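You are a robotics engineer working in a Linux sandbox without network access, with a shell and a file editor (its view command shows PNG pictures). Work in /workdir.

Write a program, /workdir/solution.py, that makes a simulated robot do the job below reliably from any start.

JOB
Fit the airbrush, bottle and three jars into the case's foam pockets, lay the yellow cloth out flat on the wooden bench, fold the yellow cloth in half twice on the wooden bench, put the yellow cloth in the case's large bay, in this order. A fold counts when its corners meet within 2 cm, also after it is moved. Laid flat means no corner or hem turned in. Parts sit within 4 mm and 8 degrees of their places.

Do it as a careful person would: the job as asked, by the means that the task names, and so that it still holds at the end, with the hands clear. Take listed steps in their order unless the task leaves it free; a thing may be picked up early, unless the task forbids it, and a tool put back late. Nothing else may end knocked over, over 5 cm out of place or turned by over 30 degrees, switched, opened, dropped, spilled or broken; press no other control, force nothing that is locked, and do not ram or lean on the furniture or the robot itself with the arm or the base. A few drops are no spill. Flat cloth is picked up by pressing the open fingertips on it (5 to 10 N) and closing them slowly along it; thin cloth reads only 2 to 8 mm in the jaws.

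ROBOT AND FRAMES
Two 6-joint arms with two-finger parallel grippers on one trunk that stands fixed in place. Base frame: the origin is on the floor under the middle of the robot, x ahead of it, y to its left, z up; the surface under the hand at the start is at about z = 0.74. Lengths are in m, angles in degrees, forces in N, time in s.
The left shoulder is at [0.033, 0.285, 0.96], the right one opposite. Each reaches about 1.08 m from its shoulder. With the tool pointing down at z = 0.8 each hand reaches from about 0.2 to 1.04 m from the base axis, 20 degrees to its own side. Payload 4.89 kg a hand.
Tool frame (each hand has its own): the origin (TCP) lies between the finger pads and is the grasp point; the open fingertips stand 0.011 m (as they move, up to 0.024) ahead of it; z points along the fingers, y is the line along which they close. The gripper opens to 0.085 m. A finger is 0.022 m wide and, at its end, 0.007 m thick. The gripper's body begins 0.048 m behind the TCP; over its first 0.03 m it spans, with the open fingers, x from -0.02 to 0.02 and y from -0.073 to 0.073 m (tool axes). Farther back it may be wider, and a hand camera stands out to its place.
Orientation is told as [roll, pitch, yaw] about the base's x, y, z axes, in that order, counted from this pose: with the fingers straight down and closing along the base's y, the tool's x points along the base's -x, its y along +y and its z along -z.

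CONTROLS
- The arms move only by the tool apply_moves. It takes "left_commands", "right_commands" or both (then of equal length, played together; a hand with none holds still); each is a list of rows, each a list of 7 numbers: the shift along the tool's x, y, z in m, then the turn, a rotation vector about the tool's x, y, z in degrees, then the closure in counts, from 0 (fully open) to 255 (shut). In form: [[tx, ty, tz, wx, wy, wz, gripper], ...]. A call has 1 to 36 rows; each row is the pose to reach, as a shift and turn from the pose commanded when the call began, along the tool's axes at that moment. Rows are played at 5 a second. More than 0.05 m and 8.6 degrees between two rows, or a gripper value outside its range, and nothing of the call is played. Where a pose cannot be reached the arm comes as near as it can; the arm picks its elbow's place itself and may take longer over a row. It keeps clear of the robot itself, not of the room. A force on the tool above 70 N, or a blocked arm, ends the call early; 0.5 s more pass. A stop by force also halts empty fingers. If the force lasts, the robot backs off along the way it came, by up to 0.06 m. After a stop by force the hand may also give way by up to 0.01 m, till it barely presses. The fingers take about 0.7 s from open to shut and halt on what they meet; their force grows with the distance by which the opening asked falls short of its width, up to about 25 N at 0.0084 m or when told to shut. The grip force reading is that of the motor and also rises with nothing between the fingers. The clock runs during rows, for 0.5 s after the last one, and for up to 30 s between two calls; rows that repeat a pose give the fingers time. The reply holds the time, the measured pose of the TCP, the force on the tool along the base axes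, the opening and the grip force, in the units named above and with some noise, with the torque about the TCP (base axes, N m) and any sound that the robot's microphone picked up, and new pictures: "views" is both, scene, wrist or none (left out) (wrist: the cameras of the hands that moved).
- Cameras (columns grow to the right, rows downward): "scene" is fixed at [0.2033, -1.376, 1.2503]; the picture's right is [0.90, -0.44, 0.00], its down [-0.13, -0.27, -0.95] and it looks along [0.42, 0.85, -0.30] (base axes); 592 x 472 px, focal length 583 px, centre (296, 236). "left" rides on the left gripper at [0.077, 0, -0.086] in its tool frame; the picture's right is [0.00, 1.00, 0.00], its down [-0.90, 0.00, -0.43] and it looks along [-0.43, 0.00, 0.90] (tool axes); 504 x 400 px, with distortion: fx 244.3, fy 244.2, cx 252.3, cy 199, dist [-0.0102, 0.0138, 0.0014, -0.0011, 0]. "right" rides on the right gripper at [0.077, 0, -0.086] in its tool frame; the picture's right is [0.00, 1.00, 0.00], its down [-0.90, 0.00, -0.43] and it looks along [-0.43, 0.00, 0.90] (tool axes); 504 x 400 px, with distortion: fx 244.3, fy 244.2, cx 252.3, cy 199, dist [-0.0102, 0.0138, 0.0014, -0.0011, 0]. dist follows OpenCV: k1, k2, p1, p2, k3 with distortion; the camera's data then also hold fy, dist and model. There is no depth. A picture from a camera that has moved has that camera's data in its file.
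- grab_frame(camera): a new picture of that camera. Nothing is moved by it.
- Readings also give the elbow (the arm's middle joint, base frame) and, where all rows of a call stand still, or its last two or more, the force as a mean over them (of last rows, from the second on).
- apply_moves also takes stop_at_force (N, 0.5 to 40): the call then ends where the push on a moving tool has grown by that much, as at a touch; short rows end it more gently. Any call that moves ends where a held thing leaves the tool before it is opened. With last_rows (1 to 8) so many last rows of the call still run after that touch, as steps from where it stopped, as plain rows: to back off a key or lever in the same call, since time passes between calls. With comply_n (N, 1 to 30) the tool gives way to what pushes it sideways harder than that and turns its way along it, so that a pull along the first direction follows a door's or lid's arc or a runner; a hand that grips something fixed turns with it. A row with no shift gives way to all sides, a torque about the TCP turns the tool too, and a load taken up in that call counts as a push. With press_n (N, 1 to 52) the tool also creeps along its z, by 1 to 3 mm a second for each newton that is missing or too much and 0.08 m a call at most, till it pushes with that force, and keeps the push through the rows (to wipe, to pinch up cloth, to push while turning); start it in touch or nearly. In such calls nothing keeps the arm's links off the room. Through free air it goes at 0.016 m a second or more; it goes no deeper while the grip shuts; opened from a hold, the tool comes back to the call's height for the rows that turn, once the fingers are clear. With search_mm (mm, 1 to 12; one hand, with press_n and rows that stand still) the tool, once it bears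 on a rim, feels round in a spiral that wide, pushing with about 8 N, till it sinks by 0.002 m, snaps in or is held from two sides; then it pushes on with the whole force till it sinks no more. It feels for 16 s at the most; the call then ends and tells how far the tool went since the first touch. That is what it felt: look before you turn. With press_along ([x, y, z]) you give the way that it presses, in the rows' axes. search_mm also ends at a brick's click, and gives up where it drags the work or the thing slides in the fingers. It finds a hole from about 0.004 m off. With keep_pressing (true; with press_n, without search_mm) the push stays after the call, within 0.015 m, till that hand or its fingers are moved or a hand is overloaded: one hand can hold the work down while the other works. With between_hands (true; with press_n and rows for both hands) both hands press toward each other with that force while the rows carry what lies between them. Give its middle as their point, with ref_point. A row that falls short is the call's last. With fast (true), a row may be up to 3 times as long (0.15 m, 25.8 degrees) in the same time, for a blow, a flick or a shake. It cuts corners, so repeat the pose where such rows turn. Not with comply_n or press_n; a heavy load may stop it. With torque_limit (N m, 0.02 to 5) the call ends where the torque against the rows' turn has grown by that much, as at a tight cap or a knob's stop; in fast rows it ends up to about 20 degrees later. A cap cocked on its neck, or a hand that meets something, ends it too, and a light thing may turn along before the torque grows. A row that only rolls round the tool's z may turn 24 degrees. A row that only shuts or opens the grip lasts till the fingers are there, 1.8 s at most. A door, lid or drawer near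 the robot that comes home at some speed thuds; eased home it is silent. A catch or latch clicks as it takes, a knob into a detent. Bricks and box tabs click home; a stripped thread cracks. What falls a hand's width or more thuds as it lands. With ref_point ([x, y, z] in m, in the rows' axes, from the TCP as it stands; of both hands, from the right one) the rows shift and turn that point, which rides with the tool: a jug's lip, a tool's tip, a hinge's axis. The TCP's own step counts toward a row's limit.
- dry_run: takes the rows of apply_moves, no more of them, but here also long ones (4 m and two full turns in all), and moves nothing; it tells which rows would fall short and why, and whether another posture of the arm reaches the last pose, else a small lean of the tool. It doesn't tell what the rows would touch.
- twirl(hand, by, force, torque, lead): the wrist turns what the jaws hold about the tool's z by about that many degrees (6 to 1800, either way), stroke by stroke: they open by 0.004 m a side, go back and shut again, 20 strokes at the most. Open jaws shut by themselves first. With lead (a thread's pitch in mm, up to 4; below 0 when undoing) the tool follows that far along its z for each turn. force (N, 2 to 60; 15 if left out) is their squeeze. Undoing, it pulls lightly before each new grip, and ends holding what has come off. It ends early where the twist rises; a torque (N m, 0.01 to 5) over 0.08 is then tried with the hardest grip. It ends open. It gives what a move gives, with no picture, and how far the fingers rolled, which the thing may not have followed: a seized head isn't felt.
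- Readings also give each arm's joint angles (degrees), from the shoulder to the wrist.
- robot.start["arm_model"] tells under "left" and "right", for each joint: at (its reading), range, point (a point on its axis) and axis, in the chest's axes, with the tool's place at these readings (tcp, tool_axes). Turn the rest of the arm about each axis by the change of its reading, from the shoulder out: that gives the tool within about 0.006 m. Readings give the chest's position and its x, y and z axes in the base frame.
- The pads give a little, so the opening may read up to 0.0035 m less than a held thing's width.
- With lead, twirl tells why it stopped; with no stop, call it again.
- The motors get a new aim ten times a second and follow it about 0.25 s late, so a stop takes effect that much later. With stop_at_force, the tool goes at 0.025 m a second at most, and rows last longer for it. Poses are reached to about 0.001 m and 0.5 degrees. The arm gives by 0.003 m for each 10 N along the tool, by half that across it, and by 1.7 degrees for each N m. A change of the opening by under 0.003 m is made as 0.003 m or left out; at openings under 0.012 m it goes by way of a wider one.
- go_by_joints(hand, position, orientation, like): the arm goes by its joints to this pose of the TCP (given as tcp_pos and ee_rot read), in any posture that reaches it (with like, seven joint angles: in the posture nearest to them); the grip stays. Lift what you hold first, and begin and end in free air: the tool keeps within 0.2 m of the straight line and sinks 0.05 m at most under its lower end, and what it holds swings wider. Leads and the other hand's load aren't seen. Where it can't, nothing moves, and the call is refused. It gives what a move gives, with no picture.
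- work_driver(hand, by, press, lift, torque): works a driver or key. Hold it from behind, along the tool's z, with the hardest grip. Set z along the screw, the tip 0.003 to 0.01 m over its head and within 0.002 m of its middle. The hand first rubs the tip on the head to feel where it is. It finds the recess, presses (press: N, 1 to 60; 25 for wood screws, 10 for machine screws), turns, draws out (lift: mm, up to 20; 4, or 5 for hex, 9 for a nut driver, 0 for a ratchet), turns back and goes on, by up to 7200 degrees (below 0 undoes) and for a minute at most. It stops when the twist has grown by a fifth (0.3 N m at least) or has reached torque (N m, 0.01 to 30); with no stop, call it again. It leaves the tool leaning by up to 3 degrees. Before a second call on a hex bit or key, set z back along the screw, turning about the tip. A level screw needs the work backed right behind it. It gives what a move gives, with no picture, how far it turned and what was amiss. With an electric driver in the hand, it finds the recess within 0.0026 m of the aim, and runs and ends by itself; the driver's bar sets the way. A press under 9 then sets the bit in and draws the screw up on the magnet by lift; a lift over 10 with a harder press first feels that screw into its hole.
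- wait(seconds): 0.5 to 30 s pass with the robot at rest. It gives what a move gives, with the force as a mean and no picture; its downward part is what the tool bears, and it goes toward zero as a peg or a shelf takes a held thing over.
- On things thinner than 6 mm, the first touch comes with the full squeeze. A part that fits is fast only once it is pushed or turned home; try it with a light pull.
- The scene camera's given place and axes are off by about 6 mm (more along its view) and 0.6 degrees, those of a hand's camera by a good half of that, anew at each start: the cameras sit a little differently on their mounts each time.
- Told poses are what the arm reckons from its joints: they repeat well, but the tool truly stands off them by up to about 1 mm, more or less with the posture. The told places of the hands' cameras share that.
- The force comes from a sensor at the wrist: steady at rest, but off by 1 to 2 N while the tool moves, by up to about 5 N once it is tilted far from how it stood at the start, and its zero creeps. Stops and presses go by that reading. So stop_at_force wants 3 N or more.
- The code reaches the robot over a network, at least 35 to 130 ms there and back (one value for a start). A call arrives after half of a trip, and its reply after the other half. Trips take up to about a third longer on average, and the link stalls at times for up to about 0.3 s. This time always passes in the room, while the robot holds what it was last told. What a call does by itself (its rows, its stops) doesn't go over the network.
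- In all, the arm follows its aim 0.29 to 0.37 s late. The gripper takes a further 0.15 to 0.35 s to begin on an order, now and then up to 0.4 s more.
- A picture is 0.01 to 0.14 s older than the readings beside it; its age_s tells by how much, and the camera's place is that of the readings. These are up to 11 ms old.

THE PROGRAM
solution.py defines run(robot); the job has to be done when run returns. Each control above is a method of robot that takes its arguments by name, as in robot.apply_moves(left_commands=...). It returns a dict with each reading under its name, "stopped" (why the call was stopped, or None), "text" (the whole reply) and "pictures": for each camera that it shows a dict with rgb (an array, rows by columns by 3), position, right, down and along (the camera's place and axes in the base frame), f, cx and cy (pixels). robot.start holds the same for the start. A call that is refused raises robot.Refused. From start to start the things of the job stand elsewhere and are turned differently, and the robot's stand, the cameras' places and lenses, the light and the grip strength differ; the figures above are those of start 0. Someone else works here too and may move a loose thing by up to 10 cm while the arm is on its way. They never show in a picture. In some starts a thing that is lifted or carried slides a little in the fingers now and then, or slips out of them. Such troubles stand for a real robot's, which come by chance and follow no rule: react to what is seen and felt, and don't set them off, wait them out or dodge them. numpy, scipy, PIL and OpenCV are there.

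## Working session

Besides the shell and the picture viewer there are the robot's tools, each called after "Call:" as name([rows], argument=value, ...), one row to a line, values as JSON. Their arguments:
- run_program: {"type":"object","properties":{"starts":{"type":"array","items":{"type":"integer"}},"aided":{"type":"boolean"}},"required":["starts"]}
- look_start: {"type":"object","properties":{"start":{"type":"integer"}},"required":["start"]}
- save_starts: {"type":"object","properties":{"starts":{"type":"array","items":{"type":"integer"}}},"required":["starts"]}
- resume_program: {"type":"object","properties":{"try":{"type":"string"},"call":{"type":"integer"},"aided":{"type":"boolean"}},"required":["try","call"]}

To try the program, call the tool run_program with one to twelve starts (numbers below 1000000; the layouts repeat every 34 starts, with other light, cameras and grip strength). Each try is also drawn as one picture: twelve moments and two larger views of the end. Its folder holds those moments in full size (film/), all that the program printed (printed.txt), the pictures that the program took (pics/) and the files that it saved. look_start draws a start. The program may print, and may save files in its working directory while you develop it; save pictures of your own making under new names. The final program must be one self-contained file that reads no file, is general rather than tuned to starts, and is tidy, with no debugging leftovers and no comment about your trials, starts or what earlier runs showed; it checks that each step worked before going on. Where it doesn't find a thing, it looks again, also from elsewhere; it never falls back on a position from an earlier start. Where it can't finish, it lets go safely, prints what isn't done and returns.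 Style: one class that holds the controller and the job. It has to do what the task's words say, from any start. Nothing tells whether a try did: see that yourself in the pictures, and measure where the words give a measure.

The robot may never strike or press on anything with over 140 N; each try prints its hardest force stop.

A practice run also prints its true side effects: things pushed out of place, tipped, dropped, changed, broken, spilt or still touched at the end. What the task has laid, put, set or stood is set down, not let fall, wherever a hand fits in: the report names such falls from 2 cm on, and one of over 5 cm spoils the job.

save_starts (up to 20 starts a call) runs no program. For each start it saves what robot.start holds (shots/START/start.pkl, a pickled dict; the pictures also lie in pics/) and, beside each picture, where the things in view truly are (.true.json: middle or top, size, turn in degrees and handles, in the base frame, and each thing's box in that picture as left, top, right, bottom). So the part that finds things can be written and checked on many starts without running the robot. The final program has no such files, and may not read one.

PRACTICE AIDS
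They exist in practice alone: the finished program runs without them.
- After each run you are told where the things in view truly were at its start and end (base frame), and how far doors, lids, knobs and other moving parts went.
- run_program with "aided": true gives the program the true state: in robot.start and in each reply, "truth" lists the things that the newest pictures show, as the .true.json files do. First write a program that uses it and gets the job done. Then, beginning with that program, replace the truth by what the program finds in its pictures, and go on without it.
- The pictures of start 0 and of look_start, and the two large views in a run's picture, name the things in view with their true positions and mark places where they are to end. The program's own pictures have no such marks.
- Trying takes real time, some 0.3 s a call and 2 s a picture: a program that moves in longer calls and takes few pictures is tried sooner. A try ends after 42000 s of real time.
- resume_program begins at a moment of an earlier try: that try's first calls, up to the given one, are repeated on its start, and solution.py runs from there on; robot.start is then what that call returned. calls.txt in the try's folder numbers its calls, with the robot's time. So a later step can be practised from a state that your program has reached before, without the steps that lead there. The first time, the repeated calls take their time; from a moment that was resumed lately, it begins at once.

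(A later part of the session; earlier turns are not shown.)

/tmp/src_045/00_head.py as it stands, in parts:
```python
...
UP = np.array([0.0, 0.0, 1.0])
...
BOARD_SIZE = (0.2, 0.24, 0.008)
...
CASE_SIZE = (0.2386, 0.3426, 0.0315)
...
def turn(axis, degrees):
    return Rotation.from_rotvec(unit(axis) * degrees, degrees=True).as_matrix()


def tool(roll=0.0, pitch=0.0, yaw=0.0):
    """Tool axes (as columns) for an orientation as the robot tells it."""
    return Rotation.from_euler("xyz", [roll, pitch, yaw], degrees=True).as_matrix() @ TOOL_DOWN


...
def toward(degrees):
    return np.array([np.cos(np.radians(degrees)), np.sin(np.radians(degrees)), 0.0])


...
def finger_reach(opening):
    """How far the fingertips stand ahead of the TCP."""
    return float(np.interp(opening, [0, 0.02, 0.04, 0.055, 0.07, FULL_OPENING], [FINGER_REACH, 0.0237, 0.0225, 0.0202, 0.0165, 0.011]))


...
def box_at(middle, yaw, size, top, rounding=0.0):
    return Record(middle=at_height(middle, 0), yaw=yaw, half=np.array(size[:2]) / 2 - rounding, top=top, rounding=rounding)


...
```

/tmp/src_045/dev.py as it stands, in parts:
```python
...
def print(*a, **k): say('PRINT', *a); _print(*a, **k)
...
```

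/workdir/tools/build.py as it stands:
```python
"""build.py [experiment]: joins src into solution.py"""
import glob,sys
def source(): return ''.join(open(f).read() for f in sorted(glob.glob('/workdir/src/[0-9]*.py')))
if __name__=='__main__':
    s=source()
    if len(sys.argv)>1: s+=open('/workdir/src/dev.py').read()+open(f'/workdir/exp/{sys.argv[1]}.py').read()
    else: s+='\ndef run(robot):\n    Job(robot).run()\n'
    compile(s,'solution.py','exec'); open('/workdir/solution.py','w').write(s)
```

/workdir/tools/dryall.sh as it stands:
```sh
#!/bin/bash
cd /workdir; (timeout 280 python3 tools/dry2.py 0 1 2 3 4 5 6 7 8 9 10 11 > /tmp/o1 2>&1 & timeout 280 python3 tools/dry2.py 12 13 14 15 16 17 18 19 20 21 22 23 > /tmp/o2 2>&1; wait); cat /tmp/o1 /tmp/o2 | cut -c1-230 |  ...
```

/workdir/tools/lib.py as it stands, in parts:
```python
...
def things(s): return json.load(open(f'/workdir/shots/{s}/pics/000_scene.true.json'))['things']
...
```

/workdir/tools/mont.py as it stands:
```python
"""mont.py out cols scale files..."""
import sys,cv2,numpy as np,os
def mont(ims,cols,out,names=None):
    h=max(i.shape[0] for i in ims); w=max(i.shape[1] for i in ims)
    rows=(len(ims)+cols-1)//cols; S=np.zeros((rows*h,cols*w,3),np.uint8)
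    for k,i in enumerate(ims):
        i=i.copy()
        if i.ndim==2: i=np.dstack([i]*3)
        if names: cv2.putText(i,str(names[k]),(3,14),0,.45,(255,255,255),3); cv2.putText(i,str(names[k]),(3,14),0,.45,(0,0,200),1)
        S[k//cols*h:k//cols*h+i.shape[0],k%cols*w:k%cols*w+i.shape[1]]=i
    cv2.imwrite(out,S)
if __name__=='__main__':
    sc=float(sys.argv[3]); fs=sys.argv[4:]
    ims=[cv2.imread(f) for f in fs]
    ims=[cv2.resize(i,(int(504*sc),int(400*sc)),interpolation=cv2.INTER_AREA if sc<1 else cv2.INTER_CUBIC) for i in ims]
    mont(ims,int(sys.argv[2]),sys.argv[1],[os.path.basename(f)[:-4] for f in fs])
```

```bash
cd /workdir; python3 tools/build.py; bash tools/dryall.sh; cat tools/lib.py | head -30; cat tools/ed.py
```

```text
0 242 cpu 9 open2:10/10 41 | spre2:-180/-62L 19 | draw1 | free 15 | fold2:-90/0 8 | pat | turn -180 | pat | stow ('r', 69, 0) []
1 280 cpu 10 Pb | Pc | open2:150/-30 43 | spre2:0/82 13 | draw1 | free 10 | fold2:-90/0 20 | pat | turn 0 | pat | stow ('l', -85, 0) [('move/take_tip/find_diagonal', -0.004)]
2 246 cpu 10 open2:0/0 63 | spre2:-180/-52 16 | draw1 | free 14 | fold2:-90/0 15 | pat | turn 0 | pat | stow ('l', -86, -180) []
3 256 cpu 10 Pb | open2:20/20 46 | spre2:170/-82L 16 | draw1 | free 13 | fold2:-90/10 13 | pat | turn 0 | pat | stow ('r', 76, -180) []
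4 241 cpu 9 open2:-10/-10 43 | spre2:-180/-42L 32 | draw1 | free 28 | fold2:-90/0 20 | pat | turn 0 | pat | stow ('r', 86, -180) []
5 273 cpu 9 Pb | Pc | open2:-180/0 42 | spre2:-10/42 17 | draw1 | free 15 | fold2:-90/10 13 | pat | turn -180 | pat | stow ('r', -65, -180) []
6 242 cpu 9 open2:0/0 41 | spre2:-180/-52L 1 | draw1 | free -2 | fold2:-90/0 12 | pat | turn -180 | pat | stow ('r', 87, 0) []
7 261 cpu 10 Pb | open2:-180/0L 42 | spre2:0/52 18 | draw1 | free 21 | fold2:-90/0 12 | pat | turn -180 | pat | stow ('r', 85, 0) []
8 287 cpu 11 Pb | Pc | open2:-10/-10 44 | spre2:-180/-42 -2 | draw1 | free -7 | tug1/42 | free -3 | fold2:-90/-4 8 | pat | turn 0 | pat | stow ('l', -79, 0) [('move/take_tip/find_diagonal', 0.001)]
9 278 cpu 10 Pb | Pc | open2:150/-30 48 | spre2:-20/62 15 | draw1 | free 12 | fold2:-90/-70 14 | pat | turn 0 | pat | stow ('l', 89, -180) []
10 257 cpu 9 Pb | open2:0/0 40 | spre2:-180/-52L -22 | draw0 | tug1/78 | free 15 | fold2:-90/4 14 | pat | turn -180 | pat | stow ('r', 78, 0) []
11 254 cpu 9 Pb | open2:20/20 40 | spre2:-180/32L 1 | draw1 | free -5 | fold2:-90/0 10 | pat | turn 0 | pat | stow ('r', -75, -180) []
12 245 cpu 10 open2:0/0 53 | spre2:-180/-52L 3 | draw1 | free 12 | fold2:90/0 15 | pat | turn -180 | pat | stow ('r', -68, 0) []
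13 245 cpu 9 open2:0/0 55 | spre2:170/-62L 26 | draw1 | free 19 | fold2:-90/10 14 | pat | turn -180 | pat | stow ('r', -16, -180) []
14 257 cpu 10 Pb | open2:-180/0 43 | spre2:0/52 18 | draw1 | free 10 | fold2:-90/0 14 | pat | turn -180 | pat | stow ('r', -71, -180) []
15 242 cpu 10 open2:-10/-10 52 | spre2:-180/-42L 44 | draw1 | free 40 | fold2:-90/0 17 | pat | turn 0 | pat | stow ('r', 3, -180) []
16 256 cpu 9 Pb | open2:0/0 40 | spre2:-180/-52L -9 | draw0 | tug1/70 | free 13 | fold2:-90/4 9 | pat | turn -180 | pat | stow ('r', 87, 0) []
17 242 cpu 10 open2:-10/-10 41 | spre2:-180/-42L 28 | draw1 | free 26 | fold2:-90/0 9 | pat | turn 0 | pat | stow ('r', -75, -180) []
18 261 cpu 10 Pb | open2:-180/0 44 | spre2:0/52 12 | draw1 | free 7 | fold2:-90/0 10 | pat | turn 0 | pat | stow ('r', -82, -180) [('hurry/travel/come/touch_down', -1.0)]
19 244 cpu 12 open2:-180/0 41 | spre2:0/52 27 | draw1 | free 23 | fold2:90/0 28 | pat | turn -180 | pat | stow ('r', 83, -180) []
20 258 cpu 10 Pb | open2:-180/0 42 | spre2:0/52 18 | draw1 | free 15 | fold2:-90/0 15 | pat | turn -180 | pat | stow ('r', -77, -180) []
21 296 cpu 10 Pb | Pc | open2:-10/-10 40 | spre2:170/-52L -0 | draw1 | free -6 | tug0 | tug0 | tug0 | tug1/62 | free -1 | fold2:-90/6 11 | pat | turn 0 | pat | stow ('l', -80, 0) []
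22 245 cpu 10 open2:-10/-10 52 | spre2:-180/-42L 19 | draw1 | free 16 | fold2:-90/0 10 | pat | turn -180 | pat | stow ('r', 81, 0) []
23 260 cpu 11 Pb | open2:-80/-80 45 | spre2:-180/28L 21 | draw1 | free 19 | fold2:-90/0 9 | pat | turn -180 | pat | stow ('r', 88, 0) []
import pickle,json,sys,glob,os
sys.path.insert(0,'/workdir/tools')
from mont import mont
import build
exec(build.source())
class Pic(dict):
    def __missing__(s,k):
        if k!='rgb': raise KeyError(k)
        return np.ascontiguousarray(cv2.imread(s['file'])[...,::-1])
def log(run):
    d=f'/workdir/runs/{run}'
    if os.path.exists(d+'/log.pkl'): return woods(pickle.load(open(d+'/log.pkl','rb')))
    f=open(d+'/log2.pkl','rb'); L=[]
    try:
        while 1: L.append(pickle.load(f))
    except EOFError: pass
    files=sorted((x for x in glob.glob(d+'/pics/*.png') if not os.path.basename(x).startswith('000_')),key=lambda x:int(os.path.basename(x).split('_')[0]))
    if not glob.glob(d+'/pics/000_*'): files=files[len(files)-len(L):]
    for e,x in zip(L,files): e['pic']=Pic(e['pic'],file=x); assert e['cam'] in os.path.basename(x)
    L=L[:len(files)]
    W={e['cam']:e['wood'] for e in L if e['wood'] is not None}
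    for e in L:
        if e['wood'] is None: e['wood']=W.get(e['cam'])
    return L
def bgr(v,sc=1):
    im=np.ascontiguousarray(v.rgb[...,::-1]); return im if sc==1 else cv2.resize(im,None,fx=sc,fy=sc,interpolation=cv2.INTER_AREA if sc<1 else cv2.INTER_CUBIC)
def true(e,name): return [o for o in (e['truth'] or []) if o['name']==name]
def corners_on(e,sc=1):
    v=as_view(e['pic']); im=bgr(v,sc); c=true(e,'yellow cloth')
    if c:
def sub(f,a,b,n=1):
    f='/workdir/src/'+f if '/' not in f else f
    s=open(f).read(); assert s.count(a)>=1,(f,a); open(f,'w').write(s.replace(a,b,n))
def cut(f,a,b,new):
    f='/workdir/src/'+f if '/' not in f else f
    s=open(f).read(); i=s.index(a); k=s.index(b,i) if b else len(s); open(f,'w').write(s[:i]+new+s[k:])
```

```bash
cd /workdir; timeout 100 python3 - <<'EOF'
exec(open('/workdir/tools/lib.py').read())
for n in range(24):
    T=things(n); get=lambda k:[o for o in T if o['name']==k][0]; b=get('wooden bench')['top']; o=get('airbrush case'); c=box_at(o['centre'],o['yaw'],CASE_SIZE,0); d=get('airbrush board'); bd=box_at(d['centre'],d['yaw'],BOARD_SIZE,0)
    ex=lambda bx,k: bx.half@np.abs(turn(UP,bx.yaw)[k,:2])
    print(n,'near %.2f'%(b[0]-.395),'case',np.round(c.middle[:2],2),round(c.yaw),'right room %.0f'%(1000*(c.middle[1]-ex(c,1)-b[1]+.595)),'near room %.0f'%(1000*(c.middle[0]-ex(c,0)-b[0]+.395)),'| board',np.round(bd.middle[:2],2),round(bd.yaw),'left room %.0f'%(1000*(b[1]+.595-bd.middle[1]-ex(bd,1))),'| between %.0f'%(1000*(bd.middle[1]-ex(bd,1)-c.middle[1]-ex(c,1))),'to shirt %.0f'%(1000*(b[1]+.387-.13-c.middle[1]-ex(c,1))))
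EOF
```

```text
0 near 0.40 case [ 0.61 -0.3 ] 159 right room 50 near room 39 | board [0.58 0.39] -85 left room 139 | between 375 to shirt 396
1 near 0.35 case [ 0.6  -0.15] 5 right room 170 near room 114 | board [0.51 0.43] -79 left room 137 | between 279 to shirt 320
2 near 0.25 case [ 0.46 -0.26] -176 right room 111 near room 74 | board [0.44 0.38] -90 left room 155 | between 366 to shirt 383
3 near 0.30 case [ 0.52 -0.25] -14 right room 109 near room 58 | board [0.48 0.38] -91 left room 156 | between 331 to shirt 353
4 near 0.35 case [ 0.55 -0.25] -4 right room 72 near room 68 | board [0.55 0.44] -90 left room 155 | between 405 to shirt 422
5 near 0.45 case [ 0.65 -0.16] -155 right room 86 near room 20 | board [0.69 0.47] -106 left room 142 | between 292 to shirt 354
6 near 0.45 case [ 0.68 -0.27] 177 right room 56 near room 97 | board [0.6  0.44] -92 left room 143 | between 429 to shirt 442
7 near 0.45 case [ 0.68 -0.19] 175 right room 125 near room 101 | board [0.64 0.44] -90 left room 155 | between 348 to shirt 365
8 near 0.25 case [ 0.46 -0.16] 11 right room 197 near room 65 | board [0.45 0.38] -87 left room 155 | between 244 to shirt 273
9 near 0.30 case [ 0.57 -0.14] -1 right room 190 near room 152 | board [0.45 0.43] -87 left room 150 | between 292 to shirt 316
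10 near 0.45 case [ 0.68 -0.23] 168 right room 76 near room 74 | board [0.59 0.42] -91 left room 168 | between 358 to shirt 392
11 near 0.30 case [ 0.51 -0.27] -165 right room 135 near room 52 | board [0.46 0.34] -82 left room 138 | between 293 to shirt 325
12 near 0.45 case [ 0.68 -0.43] -158 right room -35 near room 56 | board [0.6  0.32] -79 left room 144 | between 431 to shirt 479
13 near 0.40 case [ 0.61 -0.22] -106 right room 64 near room 10 | board [0.6  0.48] -90 left room 155 | between 447 to shirt 464
14 near 0.35 case [ 0.57 -0.32] -161 right room 84 near room 47 | board [0.55 0.32] -93 left room 165 | between 327 to shirt 366
15 near 0.30 case [ 0.51 -0.21] -87 right room 162 near room 32 | board [0.5  0.44] -89 left room 143 | between 425 to shirt 434
16 near 0.45 case [ 0.6  -0.24] 177 right room 137 near room 24 | board [0.63 0.39] -89 left room 151 | between 344 to shirt 361
17 near 0.35 case [ 0.58 -0.25] -165 right room 52 near room 71 | board [0.54 0.43] -92 left room 152 | between 386 to shirt 408
18 near 0.40 case [ 0.62 -0.17] -172 right room 92 near room 77 | board [0.59 0.47] -66 left room 126 | between 320 to shirt 388
19 near 0.35 case [ 0.61 -0.34] 173 right room 78 near room 120 | board [0.56 0.33] -89 left room 155 | between 383 to shirt 404
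20 near 0.45 case [ 0.62 -0.3 ] -167 right room 111 near room 16 | board [0.67 0.34] -94 left room 143 | between 332 to shirt 353
21 near 0.25 case [ 0.48 -0.06] 10 right room 199 near room 83 | board [0.44 0.5 ] -95 left room 125 | between 268 to shirt 275
22 near 0.30 case [ 0.53 -0.23] 171 right room 79 near room 86 | board [0.49 0.43] -82 left room 141 | between 362 to shirt 397
23 near 0.30 case [ 0.58 -0.3 ] 178 right room 127 near room 156 | board [0.5  0.32] -85 left room 164 | between 329 to shirt 375
```

```bash
cd /workdir; cat > tools/scoops.py <<'EOF'
"""scoops.py RUN: balance of the fingers at each scoop"""
exec(open('/workdir/tools/lib.py').read()); import re
num=lambda s:np.array(eval(s))
for d in sorted(glob.glob(f'/workdir/runs/{sys.argv[1]}_start*')):
    L=open(d+'/dev.txt').read().split('\n')
    for k,l in enumerate(L):
        if l.startswith('PINCH scoop'):
            out=toward(float(re.search(r'out (\S+)',l)[1])); w=l.split('w=')[-1]; rows=[x for x in L[k-9:k] if x.startswith('   [')]; txt=''
            free=[x for x in rows if 'move come' in x or 'hurry' in x]
            for tag in ('press touch_down','scoop '):
                x=[x for x in rows if tag in x and 'T=' in x][-1]; m=re.search(r'\] (\w) (\[.*?\]) (\[.*?\]) w=(\S+) F=(\[.*?\]) T=(\[.*?\])',x); p,rot,wd,F,T=num(m[2]),num(m[3]),float(m[4]),num(m[5]),num(m[6])
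                R=tool(*rot); s=np.sign(R[:,1]@out); tip=lambda sg,x=0:(p+R@[x,sg*s*(wd+.007)/2,finger_reach(wd)])[2]-.74
                T=T-np.cross(R[:,2]*finger_reach(wd),F); arm=-(T@np.cross(UP,out))/F[2]
                txt+=f' | {m[1]} w {1000*wd:4.0f} out {1000*tip(1):4.1f} in {1000*tip(-1):4.1f} pitch {np.degrees(R[2,0]):4.1f} Fz {F[2]:4.1f} Fo {F@out:4.1f} load at {1000*arm:5.1f}'
            print(d[-2:],'w',w,txt)
EOF
timeout 100 python3 tools/scoops.py 045 | sort -k7,7 -k3,3n
```

```text
80 w 2.3  | l w   44 out  0.2 in  2.0 pitch  0.2 Fz  9.0 Fo -0.1 load at   0.5 | l w    3 out  1.0 in  2.5 pitch -0.3 Fz  7.0 Fo  2.1 load at   1.8
71 w 6.2  | l w   44 out -0.1 in  1.9 pitch -0.0 Fz  9.2 Fo  1.0 load at  21.3 | l w    6 out  0.4 in  2.3 pitch -0.3 Fz  8.6 Fo  2.9 load at   4.7
69 w 6.5  | l w   44 out -0.2 in  1.7 pitch -0.0 Fz  7.9 Fo  0.9 load at   2.1 | l w    6 out  0.3 in  2.1 pitch  0.0 Fz  5.2 Fo  1.3 load at -14.3
80 w 2.3  | l w   45 out -0.2 in  1.8 pitch  0.0 Fz  9.7 Fo -2.0 load at   2.6 | l w    3 out  1.2 in  2.5 pitch -0.3 Fz  7.7 Fo  2.1 load at   2.4
80 w 3.1  | l w   45 out -0.0 in  1.9 pitch -0.2 Fz  9.5 Fo -0.9 load at  13.9 | l w    3 out  1.2 in  2.5 pitch  0.1 Fz  7.3 Fo  1.5 load at  12.5
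76 w 3.6  | l w   45 out  0.0 in  2.0 pitch  0.2 Fz  9.6 Fo  1.5 load at   7.8 | l w    4 out  1.5 in  3.0 pitch -0.2 Fz  8.3 Fo  2.0 load at   8.7
80 w 3.6  | l w   45 out -0.1 in  1.7 pitch -0.2 Fz 10.1 Fo -1.9 load at  10.5 | l w    4 out  0.9 in  2.3 pitch  0.1 Fz  7.7 Fo  0.9 load at  27.0
78 w 4.0  | l w   45 out  0.2 in  1.9 pitch -0.1 Fz  9.9 Fo  0.0 load at  -5.2 | l w    6 out  0.7 in  2.4 pitch -0.2 Fz  7.2 Fo  2.1 load at  -5.5
86 w 6.0  | l w   45 out  0.0 in  2.0 pitch  0.0 Fz  9.3 Fo  0.6 load at  27.4 | l w    6 out  0.8 in  2.7 pitch  0.0 Fz  8.8 Fo  4.7 load at   4.4
77 w 6.2  | l w   45 out -0.2 in  1.8 pitch  0.0 Fz 11.0 Fo -0.1 load at  48.3 | l w    7 out  0.2 in  2.1 pitch -0.2 Fz  7.6 Fo  2.3 load at  39.6
76 w 7.2  | l w   45 out  0.3 in  2.2 pitch  0.1 Fz  9.2 Fo  0.7 load at  27.2 | l w    7 out  0.8 in  2.7 pitch  0.1 Fz  8.2 Fo  3.2 load at  13.3
82 w 7.2  | r w   45 out -0.2 in  1.7 pitch -0.1 Fz 10.4 Fo -0.8 load at   9.2 | r w    7 out  0.4 in  2.3 pitch -0.1 Fz  8.3 Fo  3.5 load at   5.4
91 w 8.0  | r w   45 out -0.0 in  1.9 pitch -0.2 Fz 10.3 Fo -0.6 load at  -0.9 | r w    8 out  0.7 in  2.6 pitch  0.0 Fz  9.1 Fo  5.5 load at  -6.8
91 w 13.3  | r w   45 out  0.1 in  2.1 pitch -0.0 Fz 10.0 Fo -0.4 load at  -8.3 | r w   14 out  0.9 in  3.5 pitch  0.0 Fz  8.7 Fo  7.0 load at -17.1
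84 w 3.2  | l w   46 out -0.0 in  2.1 pitch  0.2 Fz 10.7 Fo -1.4 load at  -9.4 | l w    3 out  1.2 in  2.6 pitch -0.1 Fz  7.8 Fo  3.6 load at -32.1
74 w 6.7  | l w   46 out  0.5 in  2.4 pitch  0.0 Fz  9.6 Fo -1.7 load at -12.0 | l w    7 out  0.9 in  2.7 pitch  0.0 Fz  8.8 Fo  4.5 load at -16.9
80 w 6.5  | r w   75 out  0.1 in  3.6 pitch  0.1 Fz 10.6 Fo  0.6 load at  21.6 | r w    7 out  2.1 in  3.9 pitch  0.6 Fz  9.0 Fo  2.8 load at  -5.9
80 w 6.8  | r w   75 out  0.0 in  3.5 pitch  0.0 Fz 10.0 Fo  0.7 load at -17.8 | r w    9 out  2.7 in  4.6 pitch  0.4 Fz  8.7 Fo  3.8 load at -28.1
86 w 7.5  | r w   75 out -0.2 in  3.1 pitch -0.3 Fz 10.7 Fo  0.8 load at -18.4 | r w    8 out  1.8 in  3.6 pitch -0.1 Fz  9.2 Fo  2.9 load at  -3.5
74 w 7.9  | r w   75 out  0.1 in  3.2 pitch -0.1 Fz 10.2 Fo -1.5 load at  -8.1 | r w    8 out  2.1 in  3.9 pitch  0.1 Fz  8.0 Fo  2.8 load at -10.5
71 w 8.6  | r w   75 out  1.0 in  4.3 pitch -0.1 Fz 10.3 Fo -0.4 load at -22.1 | r w    9 out  2.8 in  4.9 pitch -0.2 Fz  8.4 Fo  2.7 load at -11.7
78 w 6.5  | r w   76 out -0.1 in  3.2 pitch -0.2 Fz 10.7 Fo -0.2 load at  -1.5 | r w    8 out  2.0 in  3.8 pitch -0.3 Fz  9.0 Fo  2.2 load at  -3.8
76 w 7.2  | l w   76 out  0.3 in  3.4 pitch -0.2 Fz 11.6 Fo -0.2 load at  -0.2 | l w    8 out  1.9 in  3.7 pitch -0.3 Fz  8.1 Fo  2.7 load at -13.4
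82 w 7.2  | r w   76 out -0.1 in  3.2 pitch  0.2 Fz 10.9 Fo  0.2 load at  -4.4 | r w    8 out  2.2 in  4.0 pitch -0.1 Fz  8.4 Fo  3.1 load at  -9.7
84 w 7.2  | r w   76 out -0.2 in  2.9 pitch -0.1 Fz 11.3 Fo  0.0 load at  -9.8 | r w    8 out  2.1 in  4.0 pitch -0.2 Fz  8.6 Fo  3.6 load at -18.1
91 w 7.2  | r w   76 out  0.1 in  3.2 pitch -0.1 Fz 11.6 Fo  0.4 load at  -7.6 | r w    8 out  1.9 in  3.7 pitch -0.3 Fz  8.4 Fo  3.0 load at  -7.9
77 w 8.2  | l w   76 out -0.4 in  2.9 pitch -0.4 Fz 11.3 Fo -0.8 load at   5.1 | l w    9 out  1.8 in  3.8 pitch  0.1 Fz  7.4 Fo  1.8 load at  -2.7
69 w 8.9  | l w   76 out -0.2 in  3.0 pitch -0.4 Fz 11.9 Fo  0.4 load at  -1.8 | l w   12 out  1.4 in  3.8 pitch -0.5 Fz  9.5 Fo  3.5 load at -15.2
```

```bash
cd /workdir; ls runs | sed 's/_start.*//' | uniq -c | tail -30 | tr '\n' ' '; for r in 03{0,1,2,3,4,5,6,7,8,9} 04{0,1,2,3,4}; do for d in runs/${r}_*; do [ -f $d/printed.txt ] && grep -q -i "fold2\|scoop\|turn(" $d/printed.txt && { echo "== $d"; cut -c1-200 $d/printed.txt | head -5; }; done; done 2>/dev/null | head -90
```

```text
      1 026       1 027       1 028       1 029       1 030       1 031       1 032       1 033       1 034       1 035       1 036       1 037       1 038       1 039       1 040       1 041       1 042       1 043       1 044      12 045       1 046       1 047       1 048       1 049       1 050       1 051       1 052       1 053       1 054       1 055 == runs/030_start41
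flip(j, pics=False); stow(j, side='side', d=.064, gap=.01, thick=.0033, force=11, across=.035, lean=25, low=.011, wide=.024, rel='withdraw', front=.02)
w 4.3
released 15 [[1, -3, 16], [-1, 3, 8], [0, 3, 3], [0, -3, 1]] [0.479 0.186]
packet [170. 170.] ex 7.3 lack 3.6
w 8.0
== runs/031_start41
flip(j, pics=False); stow(j, **SIDE, lean=0, low=.007, wide=.07, rel='rear', pats=[(.028,.012)])
w 4.3
released 15 [[2, -3, 16], [0, 2, 8], [0, 3, 3], [0, -2, 1]] [0.478 0.186]
packet [170. 169.] ex 6.5 lack 3.3
w 6.9
== runs/032_start41
flip(j, pics=False); stow(j, **{**SIDE, 'side':'hem'}, lean=0, low=.007, wide=.07, rel='rear', pats=[(.028,.012)])
w 4.3
released 15 [[2, -3, 16], [0, 3, 8], [0, 3, 3], [0, -3, 1]] [0.478 0.186]
packet [169. 170.] ex 5.6 lack 2.7
w 6.9
== runs/033_start41
flip(j, pics=False, skew=.005, across=.015); stow(j, **dict(REAR, across=.005))
w 5.6
released 24 [[0, -11, 17], [-5, -2, 6], [2, 9, 4], [2, 4, 1]] [0.477 0.182]
packet [170. 174.] ex 3.5 lack 3.2
w 8.0
== runs/034_start41
flip(j, pics=False, skew=.005, across=-.015); stow(j, **dict(REAR, d=.05, wide=.056, low=.016))
w 6.0
released 23 [[6, -4, 23], [-3, 0, 8], [-1, 6, 3], [-1, 0, 1]] [0.479 0.184]
packet [168. 170.] ex 4.8 lack 2.7
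w 7.1
== runs/035_start41
flip(j, pics=False); stow(j, **dict(REAR, side='fold', across=0, pats=[], low=.009, pics=True))
w 4.3
released 15 [[2, -3, 16], [0, 2, 7], [0, 3, 3], [0, -3, 1]] [0.48  0.186]
packet [170. 170.] ex 6.8 lack 3.0
w 5.6
== runs/037_start41
flip(j, pics=False, across=.006, d=.04); pat(j); stow(j, **dict(PIN, across=.045))
w 6.4
released 17 [[4, -2, 17], [1, 2, 8], [-2, 2, 3], [-2, -2, 1]] [0.48  0.186]
patted 13 [[0, -1, 14], [2, 2, 7], [-2, 2, 3], [0, -3, 1]] [0.478 0.186]
packet [168. 170.] ex 5.5 lack 2.6
== runs/038_start41
flip(j, pics=False, across=-.006, d=.033, lean=55); pat(j); stow(j, **dict(PIN, across=.035))
w 5.2
released 20 [[5, -3, 20], [-3, 0, 8], [-1, 5, 3], [-1, -1, 1]] [0.479 0.184]
patted 13 [[1, -3, 14], [-1, 0, 7], [0, 4, 3], [0, -2, 1]] [0.477 0.185]
packet [169. 170.] ex 5.2 lack 2.6
== runs/039_start41
flip(j, pics=False, across=.012, d=.046, lean=55); pat(j); stow(j, **dict(PIN, across=.052, d=.06))
w 7.1
released 33 [[16, -2, 21], [5, 1, 11], [-10, 4, 3], [-10, -2, 1]] [0.488 0.184]
patted 28 [[14, -1, 16], [5, 2, 8], [-9, 3, 3], [-9, -3, 1]] [0.487 0.184]
packet [173. 169.] ex 7.0 lack 2.7
```

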